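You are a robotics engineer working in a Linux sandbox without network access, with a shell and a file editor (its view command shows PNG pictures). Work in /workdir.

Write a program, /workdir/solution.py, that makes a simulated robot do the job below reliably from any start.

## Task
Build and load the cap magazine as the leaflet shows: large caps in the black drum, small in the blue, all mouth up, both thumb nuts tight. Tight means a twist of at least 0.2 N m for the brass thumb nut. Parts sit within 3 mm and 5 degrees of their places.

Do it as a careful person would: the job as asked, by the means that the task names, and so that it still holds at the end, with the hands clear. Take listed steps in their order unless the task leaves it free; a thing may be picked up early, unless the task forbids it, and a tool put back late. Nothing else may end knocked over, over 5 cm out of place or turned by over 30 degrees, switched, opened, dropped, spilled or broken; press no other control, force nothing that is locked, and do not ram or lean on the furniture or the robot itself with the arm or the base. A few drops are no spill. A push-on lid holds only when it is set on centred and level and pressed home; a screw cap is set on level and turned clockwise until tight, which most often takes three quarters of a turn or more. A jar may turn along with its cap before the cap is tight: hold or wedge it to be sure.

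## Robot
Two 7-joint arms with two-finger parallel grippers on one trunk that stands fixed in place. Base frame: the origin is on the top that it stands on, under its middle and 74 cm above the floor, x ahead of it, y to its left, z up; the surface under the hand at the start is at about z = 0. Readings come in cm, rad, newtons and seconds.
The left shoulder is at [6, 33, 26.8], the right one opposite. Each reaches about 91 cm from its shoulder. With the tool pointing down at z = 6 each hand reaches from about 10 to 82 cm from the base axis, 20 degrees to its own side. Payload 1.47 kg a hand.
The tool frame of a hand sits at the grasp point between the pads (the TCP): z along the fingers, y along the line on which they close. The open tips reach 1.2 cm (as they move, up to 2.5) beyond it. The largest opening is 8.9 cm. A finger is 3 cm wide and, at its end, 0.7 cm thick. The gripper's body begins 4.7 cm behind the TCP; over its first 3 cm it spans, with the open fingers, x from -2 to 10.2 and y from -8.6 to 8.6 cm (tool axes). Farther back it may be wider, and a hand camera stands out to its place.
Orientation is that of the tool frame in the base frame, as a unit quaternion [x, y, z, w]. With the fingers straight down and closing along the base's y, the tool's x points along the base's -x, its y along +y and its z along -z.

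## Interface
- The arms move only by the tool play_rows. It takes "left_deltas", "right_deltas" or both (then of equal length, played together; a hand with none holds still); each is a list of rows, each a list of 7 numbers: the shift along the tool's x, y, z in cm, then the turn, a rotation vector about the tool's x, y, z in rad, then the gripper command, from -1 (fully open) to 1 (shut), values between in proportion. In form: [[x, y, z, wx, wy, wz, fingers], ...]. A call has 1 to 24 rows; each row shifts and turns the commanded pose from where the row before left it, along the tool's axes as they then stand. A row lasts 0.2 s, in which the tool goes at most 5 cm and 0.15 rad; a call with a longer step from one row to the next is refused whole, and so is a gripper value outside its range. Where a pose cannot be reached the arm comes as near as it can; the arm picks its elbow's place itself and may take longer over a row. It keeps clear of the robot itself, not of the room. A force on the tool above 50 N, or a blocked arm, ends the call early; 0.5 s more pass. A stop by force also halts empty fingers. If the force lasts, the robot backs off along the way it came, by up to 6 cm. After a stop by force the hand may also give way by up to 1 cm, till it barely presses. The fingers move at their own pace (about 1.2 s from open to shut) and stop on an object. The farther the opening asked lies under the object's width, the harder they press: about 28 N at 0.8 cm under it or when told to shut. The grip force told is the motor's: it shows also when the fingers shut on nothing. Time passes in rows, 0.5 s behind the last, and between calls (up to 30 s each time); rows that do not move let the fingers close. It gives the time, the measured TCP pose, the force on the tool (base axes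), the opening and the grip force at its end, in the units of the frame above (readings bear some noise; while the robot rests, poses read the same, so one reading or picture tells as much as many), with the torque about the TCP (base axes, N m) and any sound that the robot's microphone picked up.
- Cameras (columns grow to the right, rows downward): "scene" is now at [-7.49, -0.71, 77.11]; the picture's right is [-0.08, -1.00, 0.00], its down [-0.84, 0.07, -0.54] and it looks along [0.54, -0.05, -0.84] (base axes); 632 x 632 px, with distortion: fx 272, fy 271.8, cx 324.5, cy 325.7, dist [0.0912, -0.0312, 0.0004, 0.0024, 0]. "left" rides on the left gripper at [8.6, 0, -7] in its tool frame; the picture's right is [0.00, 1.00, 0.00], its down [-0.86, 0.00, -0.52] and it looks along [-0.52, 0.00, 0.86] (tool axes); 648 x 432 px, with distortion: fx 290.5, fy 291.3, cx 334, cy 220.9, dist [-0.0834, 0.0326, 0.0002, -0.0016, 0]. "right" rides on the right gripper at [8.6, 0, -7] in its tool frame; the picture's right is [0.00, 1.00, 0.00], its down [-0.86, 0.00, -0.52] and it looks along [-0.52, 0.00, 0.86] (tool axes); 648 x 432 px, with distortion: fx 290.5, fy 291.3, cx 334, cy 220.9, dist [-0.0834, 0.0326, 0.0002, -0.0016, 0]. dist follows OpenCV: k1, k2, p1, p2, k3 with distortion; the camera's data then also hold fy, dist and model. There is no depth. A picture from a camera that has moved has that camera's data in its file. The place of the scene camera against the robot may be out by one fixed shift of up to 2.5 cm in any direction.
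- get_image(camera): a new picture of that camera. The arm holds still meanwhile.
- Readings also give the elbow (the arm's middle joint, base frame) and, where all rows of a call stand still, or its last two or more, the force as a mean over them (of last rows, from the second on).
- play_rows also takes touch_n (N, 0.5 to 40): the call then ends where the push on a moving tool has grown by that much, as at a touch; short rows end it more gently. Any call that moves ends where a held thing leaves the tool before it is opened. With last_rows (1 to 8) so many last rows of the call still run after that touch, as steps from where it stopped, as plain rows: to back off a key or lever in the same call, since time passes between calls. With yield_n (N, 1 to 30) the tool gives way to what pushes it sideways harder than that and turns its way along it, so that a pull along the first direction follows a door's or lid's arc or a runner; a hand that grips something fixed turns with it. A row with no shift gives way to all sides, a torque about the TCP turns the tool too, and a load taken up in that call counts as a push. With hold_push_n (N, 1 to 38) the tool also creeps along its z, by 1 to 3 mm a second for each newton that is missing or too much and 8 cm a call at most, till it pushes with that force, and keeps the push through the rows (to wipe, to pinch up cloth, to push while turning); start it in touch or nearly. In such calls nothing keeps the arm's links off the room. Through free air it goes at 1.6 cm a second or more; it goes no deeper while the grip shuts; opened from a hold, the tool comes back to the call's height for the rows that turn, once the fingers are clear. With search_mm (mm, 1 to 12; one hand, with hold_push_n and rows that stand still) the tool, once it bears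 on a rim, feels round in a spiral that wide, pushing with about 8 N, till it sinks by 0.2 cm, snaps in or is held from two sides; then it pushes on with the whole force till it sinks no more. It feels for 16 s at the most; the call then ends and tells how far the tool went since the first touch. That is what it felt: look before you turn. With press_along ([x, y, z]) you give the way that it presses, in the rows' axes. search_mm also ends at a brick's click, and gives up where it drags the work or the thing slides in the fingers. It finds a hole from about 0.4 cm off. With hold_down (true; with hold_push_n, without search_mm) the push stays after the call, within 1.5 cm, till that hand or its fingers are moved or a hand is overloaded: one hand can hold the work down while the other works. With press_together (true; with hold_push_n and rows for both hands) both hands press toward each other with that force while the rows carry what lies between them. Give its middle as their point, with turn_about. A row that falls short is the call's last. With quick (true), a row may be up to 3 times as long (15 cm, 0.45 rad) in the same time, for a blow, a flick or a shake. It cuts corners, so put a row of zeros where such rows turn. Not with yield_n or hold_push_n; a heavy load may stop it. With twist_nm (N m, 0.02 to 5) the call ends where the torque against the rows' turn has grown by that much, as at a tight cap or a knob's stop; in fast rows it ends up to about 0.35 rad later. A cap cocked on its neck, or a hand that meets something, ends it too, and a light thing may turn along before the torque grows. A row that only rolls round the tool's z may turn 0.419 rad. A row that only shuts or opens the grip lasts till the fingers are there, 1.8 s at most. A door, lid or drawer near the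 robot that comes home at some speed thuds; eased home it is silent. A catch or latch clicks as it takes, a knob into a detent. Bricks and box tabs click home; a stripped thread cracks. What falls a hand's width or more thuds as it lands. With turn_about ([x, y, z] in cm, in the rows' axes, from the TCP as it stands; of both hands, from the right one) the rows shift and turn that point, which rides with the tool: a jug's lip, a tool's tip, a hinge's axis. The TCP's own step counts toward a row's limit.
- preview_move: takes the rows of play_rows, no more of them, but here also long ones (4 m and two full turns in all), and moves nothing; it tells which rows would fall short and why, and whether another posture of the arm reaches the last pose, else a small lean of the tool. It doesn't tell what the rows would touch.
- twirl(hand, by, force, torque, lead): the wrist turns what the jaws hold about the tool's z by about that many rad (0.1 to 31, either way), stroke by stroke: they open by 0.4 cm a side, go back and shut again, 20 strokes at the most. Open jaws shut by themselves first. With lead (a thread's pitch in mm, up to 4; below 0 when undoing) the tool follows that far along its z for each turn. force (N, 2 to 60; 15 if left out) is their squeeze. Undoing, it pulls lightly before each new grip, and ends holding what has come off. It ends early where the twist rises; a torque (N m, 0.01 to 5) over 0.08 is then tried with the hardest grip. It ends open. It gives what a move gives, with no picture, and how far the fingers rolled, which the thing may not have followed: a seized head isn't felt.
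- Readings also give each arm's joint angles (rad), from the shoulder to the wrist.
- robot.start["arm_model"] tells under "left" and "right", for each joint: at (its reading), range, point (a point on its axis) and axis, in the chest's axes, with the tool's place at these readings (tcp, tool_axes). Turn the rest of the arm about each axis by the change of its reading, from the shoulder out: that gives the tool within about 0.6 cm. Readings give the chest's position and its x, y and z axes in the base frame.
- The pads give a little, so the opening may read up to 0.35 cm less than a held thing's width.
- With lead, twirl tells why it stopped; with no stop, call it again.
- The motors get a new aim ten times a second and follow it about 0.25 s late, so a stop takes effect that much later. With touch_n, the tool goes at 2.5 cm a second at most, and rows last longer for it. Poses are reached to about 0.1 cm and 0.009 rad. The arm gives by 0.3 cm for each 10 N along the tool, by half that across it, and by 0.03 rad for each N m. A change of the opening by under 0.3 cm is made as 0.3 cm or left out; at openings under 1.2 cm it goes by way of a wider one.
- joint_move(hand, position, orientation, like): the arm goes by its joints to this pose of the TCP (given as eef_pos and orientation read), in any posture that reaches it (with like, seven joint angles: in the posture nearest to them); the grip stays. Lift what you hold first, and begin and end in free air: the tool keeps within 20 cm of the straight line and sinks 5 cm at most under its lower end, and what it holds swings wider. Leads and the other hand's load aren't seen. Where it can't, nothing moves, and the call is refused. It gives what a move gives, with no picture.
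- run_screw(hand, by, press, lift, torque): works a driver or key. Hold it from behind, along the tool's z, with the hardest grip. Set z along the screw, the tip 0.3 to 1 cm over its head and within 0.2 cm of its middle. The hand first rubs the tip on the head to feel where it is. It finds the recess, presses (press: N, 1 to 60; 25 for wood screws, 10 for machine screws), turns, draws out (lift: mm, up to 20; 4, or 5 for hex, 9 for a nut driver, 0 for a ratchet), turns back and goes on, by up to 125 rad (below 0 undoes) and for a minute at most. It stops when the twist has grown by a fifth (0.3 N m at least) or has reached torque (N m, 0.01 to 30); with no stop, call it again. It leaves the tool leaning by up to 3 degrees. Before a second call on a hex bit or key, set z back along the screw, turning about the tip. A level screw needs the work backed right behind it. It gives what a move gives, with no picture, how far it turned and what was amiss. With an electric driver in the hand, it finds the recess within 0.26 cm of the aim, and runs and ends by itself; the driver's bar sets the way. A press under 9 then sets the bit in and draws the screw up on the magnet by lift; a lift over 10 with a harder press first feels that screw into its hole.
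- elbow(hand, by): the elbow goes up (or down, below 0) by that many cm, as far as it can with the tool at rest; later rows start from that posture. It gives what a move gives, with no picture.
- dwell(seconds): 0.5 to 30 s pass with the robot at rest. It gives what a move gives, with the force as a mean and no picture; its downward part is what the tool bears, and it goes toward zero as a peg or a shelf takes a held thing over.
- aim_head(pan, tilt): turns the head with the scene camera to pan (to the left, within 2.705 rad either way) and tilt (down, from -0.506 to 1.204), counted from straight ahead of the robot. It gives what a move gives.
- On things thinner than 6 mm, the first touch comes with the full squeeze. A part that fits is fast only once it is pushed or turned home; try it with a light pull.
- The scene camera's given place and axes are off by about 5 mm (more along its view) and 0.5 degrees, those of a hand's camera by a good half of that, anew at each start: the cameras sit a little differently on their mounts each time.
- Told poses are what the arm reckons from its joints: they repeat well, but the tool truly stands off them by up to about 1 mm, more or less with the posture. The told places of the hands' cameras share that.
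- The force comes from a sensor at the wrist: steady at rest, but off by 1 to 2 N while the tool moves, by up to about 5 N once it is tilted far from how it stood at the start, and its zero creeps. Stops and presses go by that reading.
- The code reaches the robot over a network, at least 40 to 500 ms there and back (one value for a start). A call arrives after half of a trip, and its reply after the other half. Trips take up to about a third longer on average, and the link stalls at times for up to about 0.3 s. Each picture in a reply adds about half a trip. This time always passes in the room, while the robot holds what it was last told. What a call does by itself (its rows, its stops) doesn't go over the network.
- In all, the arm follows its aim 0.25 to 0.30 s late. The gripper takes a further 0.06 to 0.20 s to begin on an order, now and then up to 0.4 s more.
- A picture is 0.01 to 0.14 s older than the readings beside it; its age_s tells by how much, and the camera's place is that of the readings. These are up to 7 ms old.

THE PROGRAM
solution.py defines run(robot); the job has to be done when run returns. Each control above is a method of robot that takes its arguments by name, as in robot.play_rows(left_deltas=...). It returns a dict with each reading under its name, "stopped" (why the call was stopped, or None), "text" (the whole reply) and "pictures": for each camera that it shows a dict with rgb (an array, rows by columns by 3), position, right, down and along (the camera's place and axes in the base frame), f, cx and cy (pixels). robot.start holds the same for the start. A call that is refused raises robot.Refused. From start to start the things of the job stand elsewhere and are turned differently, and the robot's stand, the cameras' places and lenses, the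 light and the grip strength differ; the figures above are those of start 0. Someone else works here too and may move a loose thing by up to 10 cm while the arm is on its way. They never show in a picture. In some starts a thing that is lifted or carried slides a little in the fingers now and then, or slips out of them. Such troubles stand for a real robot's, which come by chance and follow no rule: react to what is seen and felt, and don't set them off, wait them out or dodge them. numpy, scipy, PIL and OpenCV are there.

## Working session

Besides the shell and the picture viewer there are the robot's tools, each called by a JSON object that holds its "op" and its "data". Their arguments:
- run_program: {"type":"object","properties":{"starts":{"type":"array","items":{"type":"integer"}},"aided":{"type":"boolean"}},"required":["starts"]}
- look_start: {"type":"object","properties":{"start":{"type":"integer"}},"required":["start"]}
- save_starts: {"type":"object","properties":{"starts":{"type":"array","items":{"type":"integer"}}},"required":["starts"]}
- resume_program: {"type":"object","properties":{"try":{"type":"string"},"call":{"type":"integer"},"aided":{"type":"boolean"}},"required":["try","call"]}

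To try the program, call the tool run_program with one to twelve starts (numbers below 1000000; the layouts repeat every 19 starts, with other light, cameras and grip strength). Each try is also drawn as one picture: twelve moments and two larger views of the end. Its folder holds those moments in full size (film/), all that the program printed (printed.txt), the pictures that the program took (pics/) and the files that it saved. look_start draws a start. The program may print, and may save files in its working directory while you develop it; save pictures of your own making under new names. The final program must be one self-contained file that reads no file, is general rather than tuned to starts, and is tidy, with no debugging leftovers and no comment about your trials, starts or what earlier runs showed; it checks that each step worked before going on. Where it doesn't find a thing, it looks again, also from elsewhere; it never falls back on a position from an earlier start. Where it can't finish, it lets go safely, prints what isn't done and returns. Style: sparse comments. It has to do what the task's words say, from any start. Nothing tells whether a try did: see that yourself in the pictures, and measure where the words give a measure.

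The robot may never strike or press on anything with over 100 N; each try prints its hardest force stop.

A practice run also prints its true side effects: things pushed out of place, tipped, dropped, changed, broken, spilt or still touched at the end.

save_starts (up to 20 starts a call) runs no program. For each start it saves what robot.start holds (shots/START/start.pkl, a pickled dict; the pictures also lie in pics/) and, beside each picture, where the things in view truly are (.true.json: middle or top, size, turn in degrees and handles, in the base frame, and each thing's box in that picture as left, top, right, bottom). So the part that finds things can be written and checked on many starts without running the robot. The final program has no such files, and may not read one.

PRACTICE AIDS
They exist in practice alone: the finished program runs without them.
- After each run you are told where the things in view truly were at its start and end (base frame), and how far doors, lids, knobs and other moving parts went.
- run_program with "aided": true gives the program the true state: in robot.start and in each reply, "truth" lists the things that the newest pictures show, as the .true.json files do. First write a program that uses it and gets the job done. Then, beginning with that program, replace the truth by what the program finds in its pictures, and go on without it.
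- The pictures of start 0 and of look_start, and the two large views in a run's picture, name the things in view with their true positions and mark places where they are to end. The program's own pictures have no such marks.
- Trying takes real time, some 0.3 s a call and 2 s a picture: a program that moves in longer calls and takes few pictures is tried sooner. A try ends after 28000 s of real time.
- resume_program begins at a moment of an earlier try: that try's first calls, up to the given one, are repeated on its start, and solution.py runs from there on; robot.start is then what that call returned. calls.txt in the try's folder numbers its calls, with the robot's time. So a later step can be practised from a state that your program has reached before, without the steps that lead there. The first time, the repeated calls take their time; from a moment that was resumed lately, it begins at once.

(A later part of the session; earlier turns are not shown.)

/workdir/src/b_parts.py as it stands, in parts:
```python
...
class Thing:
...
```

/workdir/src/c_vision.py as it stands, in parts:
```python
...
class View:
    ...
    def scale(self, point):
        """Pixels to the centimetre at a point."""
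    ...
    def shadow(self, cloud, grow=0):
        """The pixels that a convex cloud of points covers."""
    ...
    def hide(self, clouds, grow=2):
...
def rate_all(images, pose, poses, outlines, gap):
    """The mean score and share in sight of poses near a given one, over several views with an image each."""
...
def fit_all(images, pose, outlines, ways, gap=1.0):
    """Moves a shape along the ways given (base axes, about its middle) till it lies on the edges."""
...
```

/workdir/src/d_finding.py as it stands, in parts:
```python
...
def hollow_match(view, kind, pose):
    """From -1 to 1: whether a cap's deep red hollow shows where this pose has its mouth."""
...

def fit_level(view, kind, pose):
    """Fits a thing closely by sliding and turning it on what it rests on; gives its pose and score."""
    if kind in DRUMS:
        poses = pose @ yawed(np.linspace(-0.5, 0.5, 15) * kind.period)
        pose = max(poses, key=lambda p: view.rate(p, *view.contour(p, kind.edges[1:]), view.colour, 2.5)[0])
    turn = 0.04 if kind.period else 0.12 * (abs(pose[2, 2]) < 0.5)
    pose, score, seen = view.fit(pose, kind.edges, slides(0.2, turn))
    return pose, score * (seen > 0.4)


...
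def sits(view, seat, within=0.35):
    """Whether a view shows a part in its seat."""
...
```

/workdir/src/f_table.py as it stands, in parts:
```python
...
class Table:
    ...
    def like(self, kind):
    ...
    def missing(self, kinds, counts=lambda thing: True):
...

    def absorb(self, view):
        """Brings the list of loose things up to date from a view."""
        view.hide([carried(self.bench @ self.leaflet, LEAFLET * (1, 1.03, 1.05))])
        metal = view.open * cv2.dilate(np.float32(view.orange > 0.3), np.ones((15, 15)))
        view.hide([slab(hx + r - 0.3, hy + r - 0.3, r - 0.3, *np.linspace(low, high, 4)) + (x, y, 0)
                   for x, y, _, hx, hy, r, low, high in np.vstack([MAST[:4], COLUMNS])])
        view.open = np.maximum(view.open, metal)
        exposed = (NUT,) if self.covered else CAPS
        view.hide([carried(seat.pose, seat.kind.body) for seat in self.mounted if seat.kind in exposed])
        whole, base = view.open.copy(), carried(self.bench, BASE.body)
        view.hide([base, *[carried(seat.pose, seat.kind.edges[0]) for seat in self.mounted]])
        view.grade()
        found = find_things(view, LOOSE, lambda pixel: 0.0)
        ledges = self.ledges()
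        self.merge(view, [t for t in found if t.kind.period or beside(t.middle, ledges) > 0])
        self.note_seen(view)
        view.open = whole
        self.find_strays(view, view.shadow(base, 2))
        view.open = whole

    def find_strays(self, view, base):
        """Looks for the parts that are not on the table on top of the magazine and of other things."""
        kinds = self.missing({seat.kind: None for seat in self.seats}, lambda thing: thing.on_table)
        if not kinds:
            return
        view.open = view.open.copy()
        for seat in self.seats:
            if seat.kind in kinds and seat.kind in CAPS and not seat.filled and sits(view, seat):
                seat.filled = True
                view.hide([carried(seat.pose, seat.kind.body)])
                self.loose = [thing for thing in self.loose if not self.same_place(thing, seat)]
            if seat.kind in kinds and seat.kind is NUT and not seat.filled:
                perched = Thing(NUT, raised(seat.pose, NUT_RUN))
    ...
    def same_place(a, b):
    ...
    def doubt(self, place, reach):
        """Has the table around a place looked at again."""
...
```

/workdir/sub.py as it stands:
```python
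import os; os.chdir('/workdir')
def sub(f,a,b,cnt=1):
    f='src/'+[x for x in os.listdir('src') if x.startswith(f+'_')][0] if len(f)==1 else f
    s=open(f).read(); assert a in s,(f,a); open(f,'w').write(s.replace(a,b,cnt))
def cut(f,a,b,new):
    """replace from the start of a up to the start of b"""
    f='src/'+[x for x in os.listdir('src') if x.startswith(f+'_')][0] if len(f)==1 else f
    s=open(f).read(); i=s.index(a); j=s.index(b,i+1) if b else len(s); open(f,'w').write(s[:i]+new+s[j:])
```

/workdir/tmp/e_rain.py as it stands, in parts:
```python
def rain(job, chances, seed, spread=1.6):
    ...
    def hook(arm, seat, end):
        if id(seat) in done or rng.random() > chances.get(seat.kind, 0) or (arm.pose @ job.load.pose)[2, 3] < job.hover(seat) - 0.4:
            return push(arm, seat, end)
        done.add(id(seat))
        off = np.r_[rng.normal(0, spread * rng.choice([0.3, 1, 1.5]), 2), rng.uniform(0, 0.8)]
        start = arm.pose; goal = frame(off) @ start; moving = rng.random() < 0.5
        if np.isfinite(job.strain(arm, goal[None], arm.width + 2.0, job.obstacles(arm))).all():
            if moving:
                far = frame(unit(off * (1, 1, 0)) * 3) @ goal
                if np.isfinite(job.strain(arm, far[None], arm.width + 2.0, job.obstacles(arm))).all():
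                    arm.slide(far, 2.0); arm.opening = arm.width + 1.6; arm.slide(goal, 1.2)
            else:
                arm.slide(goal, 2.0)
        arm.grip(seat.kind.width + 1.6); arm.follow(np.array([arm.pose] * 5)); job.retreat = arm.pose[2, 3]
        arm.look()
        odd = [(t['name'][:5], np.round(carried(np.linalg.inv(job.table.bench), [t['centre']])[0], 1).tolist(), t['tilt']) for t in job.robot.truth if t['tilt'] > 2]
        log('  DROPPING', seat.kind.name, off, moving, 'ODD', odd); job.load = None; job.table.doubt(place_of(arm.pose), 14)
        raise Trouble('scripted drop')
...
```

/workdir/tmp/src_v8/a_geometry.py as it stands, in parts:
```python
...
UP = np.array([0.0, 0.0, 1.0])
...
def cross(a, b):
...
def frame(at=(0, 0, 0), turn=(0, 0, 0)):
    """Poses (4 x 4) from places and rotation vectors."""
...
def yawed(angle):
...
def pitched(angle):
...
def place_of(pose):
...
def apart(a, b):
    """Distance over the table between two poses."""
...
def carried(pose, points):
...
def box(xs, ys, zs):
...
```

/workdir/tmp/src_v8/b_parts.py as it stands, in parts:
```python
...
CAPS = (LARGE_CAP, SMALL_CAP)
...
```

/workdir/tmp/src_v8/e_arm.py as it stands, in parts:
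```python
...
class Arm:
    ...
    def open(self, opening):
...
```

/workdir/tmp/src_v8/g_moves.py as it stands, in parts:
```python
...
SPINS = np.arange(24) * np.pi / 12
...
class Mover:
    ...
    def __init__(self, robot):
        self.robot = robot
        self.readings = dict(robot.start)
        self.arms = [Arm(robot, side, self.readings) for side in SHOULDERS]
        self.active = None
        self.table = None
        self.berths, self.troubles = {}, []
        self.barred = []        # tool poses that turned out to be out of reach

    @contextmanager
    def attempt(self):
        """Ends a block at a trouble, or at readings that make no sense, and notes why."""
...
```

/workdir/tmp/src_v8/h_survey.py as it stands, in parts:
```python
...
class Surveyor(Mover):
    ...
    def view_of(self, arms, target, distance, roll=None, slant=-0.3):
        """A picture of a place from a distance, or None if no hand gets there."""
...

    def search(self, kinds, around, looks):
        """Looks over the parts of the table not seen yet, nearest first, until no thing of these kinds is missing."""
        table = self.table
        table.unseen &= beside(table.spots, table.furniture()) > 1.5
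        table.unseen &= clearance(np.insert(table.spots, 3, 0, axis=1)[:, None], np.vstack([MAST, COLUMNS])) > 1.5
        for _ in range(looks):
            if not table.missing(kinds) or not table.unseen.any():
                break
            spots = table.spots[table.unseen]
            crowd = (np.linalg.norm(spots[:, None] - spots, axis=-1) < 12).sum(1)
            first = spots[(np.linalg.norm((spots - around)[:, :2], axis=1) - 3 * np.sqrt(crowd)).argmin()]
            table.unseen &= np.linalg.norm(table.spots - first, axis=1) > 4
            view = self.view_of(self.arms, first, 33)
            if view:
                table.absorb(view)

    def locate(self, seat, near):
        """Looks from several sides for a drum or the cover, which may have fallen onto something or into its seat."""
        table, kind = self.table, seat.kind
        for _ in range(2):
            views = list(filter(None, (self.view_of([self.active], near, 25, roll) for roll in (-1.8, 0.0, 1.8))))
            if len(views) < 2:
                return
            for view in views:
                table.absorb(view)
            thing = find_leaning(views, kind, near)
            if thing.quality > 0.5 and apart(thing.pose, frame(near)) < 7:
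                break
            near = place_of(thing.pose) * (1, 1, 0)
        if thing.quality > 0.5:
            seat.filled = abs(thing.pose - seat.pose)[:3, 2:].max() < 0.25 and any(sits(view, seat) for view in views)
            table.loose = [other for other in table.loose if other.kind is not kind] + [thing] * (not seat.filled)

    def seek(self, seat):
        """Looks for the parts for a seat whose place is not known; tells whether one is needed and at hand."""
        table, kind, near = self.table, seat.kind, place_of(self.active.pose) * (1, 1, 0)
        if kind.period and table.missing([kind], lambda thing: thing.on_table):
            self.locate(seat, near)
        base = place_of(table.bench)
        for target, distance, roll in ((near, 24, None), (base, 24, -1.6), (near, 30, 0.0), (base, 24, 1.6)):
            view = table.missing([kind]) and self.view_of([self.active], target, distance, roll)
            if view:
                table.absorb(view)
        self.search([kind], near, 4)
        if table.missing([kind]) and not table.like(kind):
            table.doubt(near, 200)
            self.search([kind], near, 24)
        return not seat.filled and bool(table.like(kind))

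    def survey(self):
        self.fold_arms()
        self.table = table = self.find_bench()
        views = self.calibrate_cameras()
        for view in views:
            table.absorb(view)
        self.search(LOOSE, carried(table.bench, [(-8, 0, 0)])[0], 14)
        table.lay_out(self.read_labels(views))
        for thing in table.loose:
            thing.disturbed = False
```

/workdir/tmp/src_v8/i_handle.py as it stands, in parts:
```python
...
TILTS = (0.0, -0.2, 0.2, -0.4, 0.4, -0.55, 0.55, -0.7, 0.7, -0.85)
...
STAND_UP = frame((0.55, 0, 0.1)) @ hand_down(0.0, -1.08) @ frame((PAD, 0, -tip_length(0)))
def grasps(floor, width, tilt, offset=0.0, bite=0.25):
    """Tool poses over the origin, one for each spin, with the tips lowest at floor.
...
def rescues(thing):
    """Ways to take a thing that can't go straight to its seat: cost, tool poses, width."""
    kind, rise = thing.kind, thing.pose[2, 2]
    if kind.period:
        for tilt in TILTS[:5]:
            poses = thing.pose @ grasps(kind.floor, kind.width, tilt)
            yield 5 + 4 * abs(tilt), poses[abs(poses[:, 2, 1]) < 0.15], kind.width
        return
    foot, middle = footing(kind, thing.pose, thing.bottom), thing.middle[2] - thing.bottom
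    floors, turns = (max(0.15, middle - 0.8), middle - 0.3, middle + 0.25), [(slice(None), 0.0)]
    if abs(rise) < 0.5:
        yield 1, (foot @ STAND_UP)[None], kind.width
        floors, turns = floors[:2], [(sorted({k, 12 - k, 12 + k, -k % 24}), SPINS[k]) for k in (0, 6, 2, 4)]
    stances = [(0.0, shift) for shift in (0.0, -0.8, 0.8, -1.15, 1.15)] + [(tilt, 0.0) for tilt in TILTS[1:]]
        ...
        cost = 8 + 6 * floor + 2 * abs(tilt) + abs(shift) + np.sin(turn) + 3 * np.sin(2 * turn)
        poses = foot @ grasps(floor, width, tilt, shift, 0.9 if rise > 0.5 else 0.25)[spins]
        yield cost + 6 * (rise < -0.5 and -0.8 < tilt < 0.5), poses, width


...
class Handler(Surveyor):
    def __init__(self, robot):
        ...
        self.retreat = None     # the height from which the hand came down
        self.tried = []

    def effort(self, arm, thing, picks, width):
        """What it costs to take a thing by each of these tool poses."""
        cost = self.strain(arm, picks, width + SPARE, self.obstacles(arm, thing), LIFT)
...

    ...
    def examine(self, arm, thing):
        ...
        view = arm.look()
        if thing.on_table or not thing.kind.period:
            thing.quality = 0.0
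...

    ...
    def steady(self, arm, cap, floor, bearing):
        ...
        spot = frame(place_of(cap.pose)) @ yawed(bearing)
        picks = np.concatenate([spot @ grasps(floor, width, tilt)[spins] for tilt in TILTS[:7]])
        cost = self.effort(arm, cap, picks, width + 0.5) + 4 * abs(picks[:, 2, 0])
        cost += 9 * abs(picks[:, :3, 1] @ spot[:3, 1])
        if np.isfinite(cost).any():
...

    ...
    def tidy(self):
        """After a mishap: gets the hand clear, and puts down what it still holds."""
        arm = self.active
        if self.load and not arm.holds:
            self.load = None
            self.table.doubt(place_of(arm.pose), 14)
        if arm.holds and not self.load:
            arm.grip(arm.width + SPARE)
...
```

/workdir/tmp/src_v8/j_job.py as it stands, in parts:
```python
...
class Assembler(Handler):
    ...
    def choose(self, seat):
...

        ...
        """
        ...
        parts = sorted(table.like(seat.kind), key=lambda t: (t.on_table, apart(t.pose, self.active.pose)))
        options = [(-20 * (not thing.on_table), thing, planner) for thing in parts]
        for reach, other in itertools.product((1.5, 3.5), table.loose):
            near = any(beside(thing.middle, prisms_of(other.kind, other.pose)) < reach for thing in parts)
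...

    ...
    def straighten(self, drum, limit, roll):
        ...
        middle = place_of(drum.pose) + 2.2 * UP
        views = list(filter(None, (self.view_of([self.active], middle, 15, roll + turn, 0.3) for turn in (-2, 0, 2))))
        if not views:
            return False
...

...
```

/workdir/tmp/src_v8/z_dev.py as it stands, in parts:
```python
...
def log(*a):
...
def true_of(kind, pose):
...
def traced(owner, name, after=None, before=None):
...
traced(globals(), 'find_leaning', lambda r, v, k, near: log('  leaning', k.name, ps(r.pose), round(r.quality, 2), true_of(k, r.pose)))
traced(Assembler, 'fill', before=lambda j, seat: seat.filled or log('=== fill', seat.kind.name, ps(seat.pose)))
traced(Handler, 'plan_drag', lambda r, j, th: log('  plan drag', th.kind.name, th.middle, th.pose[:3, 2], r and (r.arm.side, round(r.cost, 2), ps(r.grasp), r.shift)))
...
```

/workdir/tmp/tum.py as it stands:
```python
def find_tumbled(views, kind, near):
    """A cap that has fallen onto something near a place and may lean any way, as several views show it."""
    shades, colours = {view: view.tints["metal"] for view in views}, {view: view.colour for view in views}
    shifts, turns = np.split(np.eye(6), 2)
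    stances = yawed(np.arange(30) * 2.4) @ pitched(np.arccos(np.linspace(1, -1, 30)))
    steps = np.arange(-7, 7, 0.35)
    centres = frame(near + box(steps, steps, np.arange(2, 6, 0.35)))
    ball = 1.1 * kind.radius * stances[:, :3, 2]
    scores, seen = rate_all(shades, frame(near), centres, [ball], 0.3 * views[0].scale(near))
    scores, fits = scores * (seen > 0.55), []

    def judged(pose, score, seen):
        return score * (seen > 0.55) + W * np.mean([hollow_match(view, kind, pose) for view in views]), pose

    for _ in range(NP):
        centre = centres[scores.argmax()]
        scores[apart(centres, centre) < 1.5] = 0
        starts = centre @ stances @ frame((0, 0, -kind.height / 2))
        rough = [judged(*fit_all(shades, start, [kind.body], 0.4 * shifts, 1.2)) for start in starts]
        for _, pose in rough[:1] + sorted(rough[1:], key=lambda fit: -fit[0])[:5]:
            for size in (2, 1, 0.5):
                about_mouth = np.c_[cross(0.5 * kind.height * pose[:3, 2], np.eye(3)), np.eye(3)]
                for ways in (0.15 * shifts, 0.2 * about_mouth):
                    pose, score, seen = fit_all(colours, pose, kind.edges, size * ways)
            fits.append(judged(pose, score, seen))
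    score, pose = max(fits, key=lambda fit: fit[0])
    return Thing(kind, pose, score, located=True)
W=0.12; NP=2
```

View /workdir/tmp/a.png

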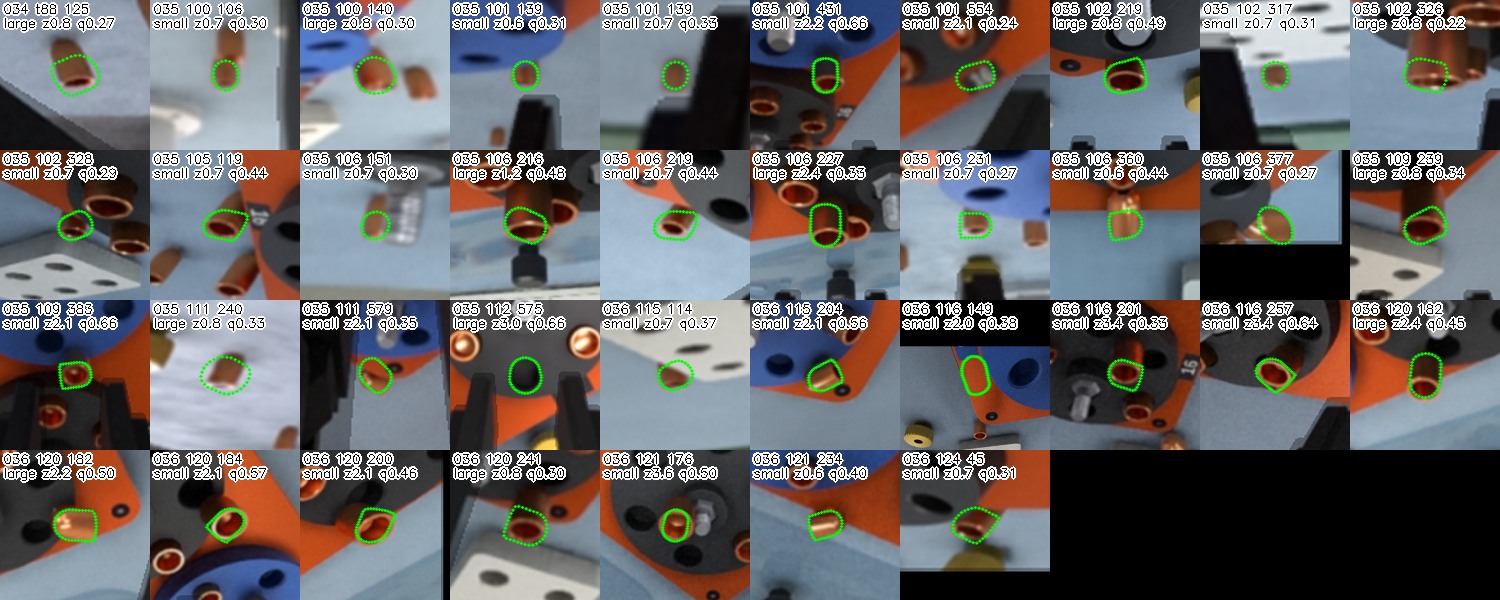

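```bash
cd /workdir; cat > tmp/ed.py <<'EOF'
import sys; sys.path.insert(0,'/workdir')
from sub import *
sub('d','''def fit_level(view, kind, pose):''','''def find_tumbled(views, kind, near):
    """A cap that has fallen onto something near a place and may lean any way, as several views show it."""
    shades, colours = {view: view.tints["metal"] for view in views}, {view: view.colour for view in views}
    shifts, turns = np.split(np.eye(6), 2)
    leans = yawed(np.arange(30) * 2.4) @ pitched(np.arccos(np.linspace(1, -1, 30)))
    steps = np.arange(-7, 7, 0.35)
    centres = frame(near + box(steps, steps, np.arange(2, 6, 0.35)))
    ball = 1.1 * kind.radius * leans[:, :3, 2]
    scores, seen = rate_all(shades, frame(near), centres, [ball], 0.3 * views[0].scale(near))
    scores, fits = scores * (seen > 0.55), []

    def judged(pose, score, seen):
        hollow = np.mean([hollow_match(view, kind, pose) for view in views])
        return Thing(kind, pose, score * (seen > 0.55) + 0.12 * hollow, located=True)

    for _ in range(2):
        centre = centres[scores.argmax()]
        scores[apart(centres, centre) < 1.5] = 0
        upright, *leaning = (judged(*fit_all(shades, start, [kind.body], 0.4 * shifts, 1.2))
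                             for start in centre @ leans @ frame((0, 0, -kind.height / 2)))
        for thing in (upright, *sorted(leaning, key=lambda t: -t.quality)[:5]):
            for size in (2, 1, 0.5):
                about_mouth = turns + cross(0.5 * kind.height * thing.pose[:3, 2], np.eye(3)) @ shifts
                pose = fit_all(colours, thing.pose, kind.edges, 0.15 * size * shifts)[0]
                thing = judged(*fit_all(colours, pose, kind.edges, 0.2 * size * about_mouth))
            fits.append(thing)
    return max(fits, key=lambda thing: thing.quality)


def fit_level(view, kind, pose):''')
sub('f','''    def absorb(self, view):
        """Brings the list of loose things up to date from a view."""''','''    def absorb(self, view, dropped=None):
        """Brings the list of loose things up to date from a view; a part of the dropped kind may lie anywhere."""''')
sub('f','''        self.find_strays(view, view.shadow(base, 2))
        view.open = whole

    def find_strays(self, view, base):
        """Looks for the parts that are not on the table on top of the magazine and of other things."""
        kinds = self.missing({seat.kind: None for seat in self.seats}, lambda thing: thing.on_table)
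        if not kinds:
            return
        view.open = view.open.copy()
        for seat in self.seats:
            if seat.kind in kinds and seat.kind in CAPS and not seat.filled and sits(view, seat):
                seat.filled = True
                view.hide([carried(seat.pose, seat.kind.body)])
                self.loose = [thing for thing in self.loose if not self.same_place(thing, seat)]
''','''        kinds = self.missing({seat.kind: None for seat in self.seats}, lambda t: t.on_table and t.kind is not dropped)
        if kinds:
            self.find_strays(view, kinds, view.shadow(base, 2))
        view.open = whole

    def find_strays(self, view, kinds, base):
        """Looks for parts on top of the magazine and of other things."""
        view.open = view.open.copy()
        for seat in self.seats:
''')
sub('h','''    def search(self, kinds, around, looks):''','''    def views_around(self, target, distance, slant=-0.3, roll=0.0):
        views = (self.view_of([self.active], target, distance, roll + turn, slant) for turn in (-2, 0, 2))
        return list(filter(None, views))

    def search(self, kinds, around, looks):''')
sub('h','''            views = list(filter(None, (self.view_of([self.active], near, 25, roll) for roll in (-1.8, 0.0, 1.8))))
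''','''            views = self.views_around(near, 25)
''')
cut('h','    def seek(self, seat):','    def survey(self):','''    def sift(self, kind, near):
        """Looks from several sides for a cap that may have fallen onto the magazine or into a pocket."""
        table, spot = self.table, frame(near * (1, 1, 0))
        views = self.views_around(place_of(spot) + 3 * UP, 17, 0.0)
        if len(views) < 2:
            return
        for seat in table.seats:
            if seat.kind in CAPS and apart(seat.pose, spot) < 8:
                seat.filled = seat.filled + sum(sits(view, seat) for view in views) > 1
        table.loose = [t for t in table.loose if t.on_table or t.kind not in CAPS or apart(t.pose, spot) > 7]
        if sum(seat.kind is kind for seat in table.mounted) == kind.count:
            return
        for view in views:
            table.absorb(view, kind)
        for view in views:
            view.hide([carried(t.pose, t.kind.body) for t in table.loose if t.on_table and not t.kind.period])
        thing = find_tumbled(views, kind, place_of(spot))
        if thing.quality > 0.66 and sum(apart(tried, thing.pose) < 3 for tried in self.tried) < 4:
            table.loose = [t for t in table.loose if t.on_table or t.kind not in CAPS or apart(t.pose, spot) > 7]
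            table.loose.append(thing)

    def seek(self, seat):
        """Looks for the parts for a seat whose place is not known; tells whether one is needed and at hand."""
        table, kind, base = self.table, seat.kind, place_of(self.table.bench)
        mishap, self.mishap = self.mishap, None
        near = place_of(self.active.pose if mishap is None else mishap) * (1, 1, 0)
        if kind.period and table.missing([kind], lambda thing: thing.on_table):
            self.locate(seat, near)
        if kind in CAPS and mishap is not None:
            self.sift(kind, near)
        for target, distance, roll in ((near, 24, None), (base, 24, -1.6), (near, 30, 0.0), (base, 24, 1.6)):
            view = table.missing([kind]) and self.view_of([self.active], target, distance, roll)
            if view:
                table.absorb(view)
        self.search([kind], near, 4)
        for place in [t.middle for t in table.like(kind) if not t.on_table][:2] + list(place_of(table.posts)):
            if kind in CAPS and table.missing([kind], lambda thing: thing.on_table or thing.located):
                self.sift(kind, place)
        if table.missing([kind]) and not table.like(kind):
            table.doubt(near, 200)
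            self.search([kind], near, 24)
        return not seat.filled and bool(table.like(kind))

''')
sub('g','''        self.barred = []        # tool poses that turned out to be out of reach
''','''        self.barred = []        # tool poses that turned out to be out of reach
        self.tried = []         # grips tried since a part was last mounted
        self.mishap = None      # where a load was lost or would not go in
''')
sub('i','''        self.tried = []

    def effort''','''
    def effort''')
sub('i','''        arm = self.active
        if self.load and not arm.holds:
''','''        arm = self.active
        if self.load and self.mishap is None:
            self.mishap = arm.pose
        if self.load and not arm.holds:
''')
sub('i','if thing.on_table or not thing.kind.period:','if thing.on_table or not (thing.kind.period or thing.located):')
cut('i','    floors, turns = (max(0.15','        poses = foot @ grasps(floor, width, tilt, shift','''    floors, turns = (max(0.15, middle - 0.8), middle - 0.3, middle + 0.25), [(slice(None), np.pi / 2)]
    if abs(rise) < 0.95:
        turns = [(sorted({k, 12 - k, 12 + k, -k % 24}), SPINS[k]) for k in (0, 6, 2, 4)]
    if abs(rise) < 0.5:
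        yield 1, (foot @ STAND_UP)[None], kind.width
    stances = [(0.0, shift) for shift in (0.0, -0.8, 0.8, -1.15, 1.15)] + [(tilt, 0.0) for tilt in TILTS[1:]]
    stances += [(tilt, np.copysign(1.15, tilt)) for tilt in TILTS[1:5]]
    for floor, (spins, turn), (tilt, shift) in itertools.product(floors[:2 + (abs(rise) > 0.3)], turns, stances):
        skew = np.arcsin(np.sqrt(max(0.0, 1 - rise ** 2)) * np.sin(turn))
        width = kind.width * np.cos(skew) + kind.height * np.sin(skew)
        cost = 8 + 6 * floor + 2 * abs(tilt) + abs(shift) + np.sin(skew) + 3 * np.sin(2 * skew)
''')
sub('i','''        picks = np.concatenate([spot @ grasps(floor, width, tilt)[spins] for tilt in TILTS[:7]])
        cost = self.effort(arm, cap, picks, width + 0.5) + 4 * abs(picks[:, 2, 0])
''','''        stances = [(0.0, -0.8), (0.0, 0.8), *[(tilt, 0.0) for tilt in TILTS[:7]]]
        picks = np.concatenate([spot @ grasps(floor, width, *stance)[spins] for stance in stances])
        cost = self.effort(arm, cap, picks, width + 0.5) + 8 * abs(picks[:, 2, 0]) + 0.5 * apart(picks, spot)
''')
sub('j','''        options = [(-20 * (not thing.on_table), thing, planner) for thing in parts]
''','''        options = [(-20 * (not t.on_table and (t.located or t.kind not in CAPS)), t, planner) for t in parts]
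''')
sub('j','''        views = list(filter(None, (self.view_of([self.active], middle, 15, roll + turn, 0.3) for turn in (-2, 0, 2))))
''','''        views = self.views_around(middle, 15, 0.3, roll)
''')
sub('z','''traced(Assembler, 'fill',''','''traced(globals(), 'find_tumbled', lambda r, v, k, near: log('  tumbled', k.name, r.middle, round(np.degrees(np.arccos(np.clip(r.pose[2, 2], -1, 1)))), round(r.quality, 2), true_of(k, r.pose)))
traced(Assembler, 'sift', lambda r, j, k, near: log('  sifted', near, ''.join(str(int(s.filled)) for s in j.table.seats)))
traced(Assembler, 'fill',''')
EOF
python tmp/ed.py; sed -i "s/job.load = None; job.table.doubt(place_of(arm.pose), 14)/pass/" tmp/e_rain.py; sed -n 1,140p tmp/mock.py
```

```text
# kinematic mock: python tmp/mock.py layouts(comma) [drop probability] [seed] [v]
import sys, pickle, glob, time, traceback, io, os
import numpy as np
G={}
for f in sorted(glob.glob('/workdir/src/[a-y]_*.py')): exec(compile(open(f).read(),f,'exec'),G)
globals().update({k:v for k,v in G.items() if not k.startswith('__')})
np.set_printoptions(precision=2,suppress=True,linewidth=170)
L=pickle.load(open('/workdir/tmp/layouts.pkl','rb')); KINDS={k.name:k for k in LOOSE}
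V=len(sys.argv)>4
def say(*a):
    if V: print(*a)
GRAY=np.full((432,648,3),(120,130,135),np.uint8)
class Robot:
    class Refused(Exception): pass
    def __init__(s,n,p,seed):
        st=pickle.load(open(f'/workdir/shots/{n}/start.pkl','rb')); st.pop('pictures',None)
        s.start=st; s.p=p; s.rng=np.random.default_rng(seed+100*n); s.t=0; s.calls=0
        s.kin={h:Arm(s,h,{}) for h in SHOULDERS}
        s.q={h:np.array(st[h+'_joint angles']) for h in SHOULDERS}; s.w={h:8.8 for h in SHOULDERS}
        s.world=Table(L[n]['bench'],L[n]['leaflet']); s.world.loose=[Thing(KINDS[k],P.copy()) for k,P in L[n]['things']]; s.world.lay_out(1)
        s.held=None; s.events=[]; s.mingap=9; s.cpu=time.process_time(); s.think=0
    def tool(s,h): return s.kin[h].chain(s.q[h])[2]
    def reply(s,stopped=None,**more):
        out=dict(stopped=stopped,time_s=s.t,**more); s.calls+=1; s.t+=0.5
        for h in SHOULDERS:
            T=s.tool(h); out.update({h+'_eef_pos':place_of(T).tolist(),h+'_orientation':Rotation.from_matrix(T[:3,:3]).as_quat().tolist(),h+'_width':s.w[h],h+'_joint angles':s.q[h].tolist()})
        s.cpu=time.process_time(); return out
    def enter(s): s.think+=time.process_time()-s.cpu
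    def check(s,h,path):
        o='left' if h=='right' else 'right'
        ob=np.array([(x,y,0,0,0,r,z-r,z+r) for x,y,z,r in s.kin[o].balls(s.q[o],8.8) if r>1.5])
        g=Mover.gaps(s.kin[h],path,s.w[h],np.vstack([s.world.obstacles(),ob])).min()
        if g<-0.12 and s.held is None or g<-0.5: s.events.append(f'COLLISION {g:.2f} {h} at {place_of(s.tool(h))}'); say(s.events[-1])
    def settle(s,th,fell=False):
        for seat in s.world.seats:
            if seat.kind is th.kind and not seat.filled and apart(seat.pose,th.pose)<.25 and th.pose[2,3]<seat.mouth and th.upright: seat.filled=True; return
        c=th.middle; k=th.kind
        if fell: c=c+np.r_[s.rng.normal(0,1.2,2),0]
        how=s.rng.integers(3) if fell and k is NUT else -1
        if how==2: th.pose=frame(th.middle)@pitched(np.pi)@frame((0,0,-.9))
        if how==0: th.pose=frame(th.middle)@frame((0,0,-.9))
        if fell and k in CAPS or how==1 or abs(th.pose[2,2])<.5:
            hd=s.rng.uniform(0,7) if fell else np.arctan2(th.pose[1,2],th.pose[0,2]); P=frame((0,0,k.radius))@yawed(hd)@pitched(np.pi/2)@frame((0,0,-k.height/2))
        elif th.pose[2,2]>0: P=yawed(yaw_of(th.pose))
        else: P=frame((0,0,k.height))@pitched(np.pi)
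        for i in range(300):
            at=c*(1,1,0)+np.r_[s.rng.normal(0,.05*i,2),0]; pts=carried(frame(at)@P,k.shell)
            if beside(pts,s.world.obstacles()).min()>(.05 if fell else -.1): th.pose=frame(at)@P; break
            if k in CAPS and beside(at,prisms_of(BASE,s.world.bench))<0 and beside(pts,[p for m in s.world.mounted for p in prisms_of(m.kind,m.pose)]+[(*place_of(p)[:2],0,0,0,.8,0,0) for p in s.world.posts]).min()>0.05:
                th.pose=frame(at+1.4*UP)@P; break
        if not fell and i>0: s.events.append(f'bad set-down {k.name}')
        s.world.loose.append(th)
    def fingers(s,h,g):
        want=4.44*(1-g)-.04; T=s.tool(h)
        if s.held and s.held[0]==h:
            if want>s.w[h]+.1: th=s.held[1]; th.pose=T@s.held[2]; s.held=None; s.settle(th); s.w[h]=want; s.t+=.5
            return
        if want<s.w[h]-.1:
            for th in s.world.loose:
                m=carried(np.linalg.inv(T),[th.middle])[0]
                if abs(m[0])<2.3 and abs(m[1])<.5 and -1<m[2]<3.6:
                    wd=th.kind.height if abs(dot(th.pose[:3,2],T[:3,1]))>.7 else th.kind.width
                    if want<wd: s.world.loose.remove(th); s.held=(h,th,np.linalg.inv(T)@th.pose); s.w[h]=wd-.03; s.t+=.7; s.fuse=s.rng.integers(2,14) if s.rng.random()<s.p and th.kind.name in os.environ.get('ONLY',th.kind.name) else -1; return
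        s.t+=abs(want-s.w[h])/7; s.w[h]=want
    def slip(s,h):
        if s.held and s.held[0]==h:
            s.fuse-=1
            if s.fuse==0:
                th=s.held[1]; th.pose=s.tool(h)@s.held[2]; s.held=None; s.settle(th,True); s.w[h]=th.kind.width-.9; s.events.append('drop '+th.kind.name); say('   DROP',th.kind.name,th.middle); return True
    def play_rows(s,left_deltas=None,right_deltas=None,**o):
        s.enter(); h='left' if left_deltas else 'right'; rows=np.array(left_deltas or right_deltas)
        if len(rows)>24 or np.linalg.norm(rows[:,:3],axis=1).max()>5 or np.linalg.norm(rows[:,3:6],axis=1).max()>.15: raise s.Refused('row too long')
        T0=T=s.tool(h); path=[]; stopped=None
        for r in rows:
            s.fingers(h,r[6]); new=T@frame(r[:3],r[3:6]); s.t+=max(.2,np.linalg.norm(r[:3])/2.5*('touch_n' in o))
            if 'touch_n' in o and s.held and Thing(s.held[1].kind,new@s.held[2]).bottom<-.12: stopped='force on the tool changed'; break
            q=s.kin[h].track(s.q[h],np.concatenate([line(T,new,1.0),[new]]))
            if q is None: s.events.append(f'SHORT {h} {place_of(new)}'); say(s.events[-1]); break
            s.q[h]=q[-1]; T=new; path.append(q[-1])
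            if np.linalg.norm(r[:3])>.3 and s.slip(h): stopped='the held thing left the tool'; break
        if 'hold_push_n' in o and s.w[h]<.2:
            for th in list(s.world.loose):
                if np.linalg.norm((carried(T0,[(0,0,2.5)])[0]-th.middle)[:2])<1.6 and not th.kind.period:
                    d=(place_of(T)-place_of(T0))*(1,1,0); ax=th.pose[:3,2]
                    if abs(ax[2])<.5: d=(d+ax*dot(d,ax))/2
                    th.pose=frame(d)@th.pose
                    if th.bottom>1 and beside(th.middle,s.world.ledges())>0: s.world.loose.remove(th); s.settle(th,True)
        elif path: s.check(h,np.array(path))
        return s.reply(stopped)
    def joint_move(s,hand,position,orientation,like):
        s.enter(); goal=frame(position,Rotation.from_quat(orientation).as_rotvec()); q=s.kin[hand].track(np.array(like),[goal]*4)
        if q is None or s.rng.random()<.03: raise s.Refused('no way')
        if s.table_known: s.check(hand,np.linspace(s.q[hand],q[-1],20))
        s.t+=1+abs(q[-1]-s.q[hand]).max(); s.q[hand]=q[-1]; return s.reply()
    table_known=False
    def preview_move(s,left_deltas=None,right_deltas=None):
        s.t+=.4; h='left' if left_deltas else 'right'; r=np.array(left_deltas or right_deltas)[0]; T=s.tool(h)@frame(r[:3],r[3:6])
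        return dict(text='fall short' if clearance(placed_balls(T,hand_balls(s.w[h]))[None],KEEP_OUT[-4:])[0]<float(os.environ.get('FUSS',.15)) else 'ok')
    def twirl(s,hand,by,**o):
        s.enter(); T=s.tool(hand); s.q[hand]=s.kin[hand].track(s.q[hand],[raised(T,4.6-(T@s.held[2])[2,3])]*3)[-1]
        s.fingers(hand,.07); s.t+=130; return s.reply('the twist at the wrist rose')
    def get_image(s,camera):
        s.enter(); E=s.tool(camera)@frame(CAMERA); R=E[:3,:3]; s.t+=.3
        return s.reply(pictures={camera:dict(rgb=GRAY,f=290.,fy=290.,cx=330.,cy=220.,dist=[0]*5,position=place_of(E),right=R@(0,1,0),down=R@unit(np.array((-.86,0,-.52))),along=R@unit(np.array((-.52,0,.86))))})
R=None
def visible(view,t):
    ray=t.middle-place_of(view.eye)
    return np.linalg.norm(ray)<52 and ray@view.eye[:3,2]>3 and view.sample(view.open,view.project(carried(t.pose,t.kind.body))).mean()>.6
G['find_things']=lambda view,kinds,floor:[Thing(t.kind,t.pose.copy(),.6) for t in R.world.loose if t.kind in kinds and visible(view,t) and floor(view.project(t.middle)) is not None and (floor(view.project(t.middle))>0)!=t.on_table]
def fake_refine(view,thing):
    c=[t for t in R.world.loose if t.kind is thing.kind and np.linalg.norm(t.middle-thing.middle)<.3]
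    return (c[0].pose.copy(),.8) if c else (thing.pose,.1)
G['stance']=lambda views,seat:(SL.append(sum(ramp(np.linalg.norm(unit(place_of(v.eye)-seat.middle)[:2]),.35,.7) for v in views)),np.zeros((2,3)))[1]
SL=[]
G['find_leaning']=lambda views,kind,near:next((Thing(kind,t.pose.copy(),.7) for t in R.world.loose if t.kind is kind),Thing(kind,frame(near),0))
G['refine']=fake_refine; G['fit_held']=lambda v,k,p:p
G['sits']=lambda v,seat,*a:any(s.filled and s.kind is seat.kind and apart(s.pose,seat.pose)<.1 for s in R.world.seats)
View.discount=lambda s,o:None
Table.is_gone=staticmethod(lambda view,t:visible(view,t) and not any(x.kind is t.kind and np.linalg.norm(x.middle-t.middle)<.5 for x in R.world.loose))
def fb(s): R.table_known=True; return Table(R.world.bench,R.world.bench@R.world.leaflet)
Surveyor.find_bench=fb; Surveyor.read_labels=lambda s,v:1
View.fit=lambda s,pose,*a,**k:(pose,.9,1)
G['find_screws']=lambda v,b:[(i,p) for i,p in enumerate(carried(b,SCREWS))]
G['calibrate']=lambda sights,b:(b,{h:(np.eye(4),np.eye(4)) for h in SHOULDERS},.1)
def trace(cls,name,f):
    old=getattr(cls,name)
    def g(*a,**k):
        r=old(*a,**k); f(r,*a); return r
    setattr(cls,name,g)
PL=[]
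trace(Handler,'drag',lambda r,j,th,p:(PL.append((p.cost,'drag',True)),say('   DRAG',th.middle,p.arm.side,p.shift,f'cost {p.cost:.1f} tilt {np.degrees(np.arccos(min(1,-p.grasp[2,2]))):.0f}')))
trace(Handler,'take',lambda _,j,th,r:(PL.append((r.cost,th.kind.name,r.end is None)),say(f't={R.t:.0f} take',th.kind.name,th.middle,r.arm.side,f'cost {r.cost:.1f} tilt {np.degrees(np.arccos(min(1,-r.grasp[2,2]))):.0f}','RESCUE %.1f'%r.width if r.end is None else '')))
_init=Trouble.__init__
def ti(s,m): _init(s,m); say('   trouble:',m)
Trouble.__init__=ti
import contextlib
@contextlib.contextmanager
def _att(self):
    try: yield
    except Trouble as t: self.troubles.append(str(t))
```

```bash
cd /workdir; ls; ls src tmp; wc -l src/*; cat build.sh
```

```text
__pycache__
build.sh
exp_head.py
geo1.py
geo2.py
geo3.py
geo4.py
kin0.py
lg.sh
mont.py
off.py
pics
runs
shots
solution.py
src
start0
sub.py
tmp
vis0.py
src:
a_geometry.py
b_parts.py
c_vision.py
d_finding.py
e_arm.py
f_table.py
g_moves.py
h_survey.py
i_handle.py
j_job.py
z_dev.py

tmp:
a.png
a0.png
a1.png
age.py
all0.png
all1.png
b.png
c1.py
cal_002_start5.npy
cal_003_start5.npy
cv.py
d87.py
dbg.py
dbg2.py
det.py
det2.py
dk.py
dk2.py
drift.py
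drop_body.py
e_all.py
e_big.py
e_drop.py
e_drops.py
e_elbow.py
e_fast.py
e_hand.py
e_probe.py
e_probe2.py
e_probe3.py
e_rain.py
e_res.py
e_survey.py
ed.py
ed1.py
ed2.py
ed3.py
el.py
fb.py
feat.npy
feat.py
fk.py
g1.py
h.py
hb.py
hb2.py
ho.py
kn.py
l1.py
layouts.pkl
lean1.py
lean2.py
lean3.py
lean4.py
lean5.py
leans.pkl
ln.py
ln2.py
ly.py
m0.txt
m1.py
m1.txt
m2.py
m2.txt
m4.txt
m5.txt
mk.sh
mk_layouts.py
mk_layouts2.py
mk_resume.py
mock.py
mock_all.txt
mock_nut.txt
n1.py
n2.py
new.txt
o0
o1
o1.txt
o2
o2.txt
ob.py
off_old.py
old.txt
ov.py
pk.py
pr.py
pr2.py
pr3.py
pr4.pkl
pr4.py
pr5.py
prof
reg.py
reg2.py
reg_old.py
res.py
rf.py
s1.pkl
s1.py
s2.py
s3.pkl
s3.py
s4.py
s5.py
s6.py
s7.py
s8.py
scr.py
selfc.py
shape.py
slips.py
src_v1
src_v2
src_v3
src_v4
src_v5
src_v6
src_v7
src_v8
summ.sh
t1.pkl
t1.py
t2.py
tilt.py
tum.py
turns.py
v1.py
v2.py
w1.py
w2.pkl
w2.py
w3.pkl
w3.py
w4.py
    93 src/a_geometry.py
   113 src/b_parts.py
   174 src/c_vision.py
   307 src/d_finding.py
   291 src/e_arm.py
   174 src/f_table.py
   164 src/g_moves.py
   168 src/h_survey.py
   308 src/i_handle.py
   218 src/j_job.py
   127 src/z_dev.py
  2137 total
#!/bin/bash
# build.sh [final | exp file]
cd /workdir
cat src/[a-y]_*.py > solution.py
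if [ "$1" != final ]; then cat src/z_dev.py >> solution.py; [ -n "$1" ] && cat "$1" >> solution.py; fi
python -m py_compile solution.py && wc -l solution.py
```

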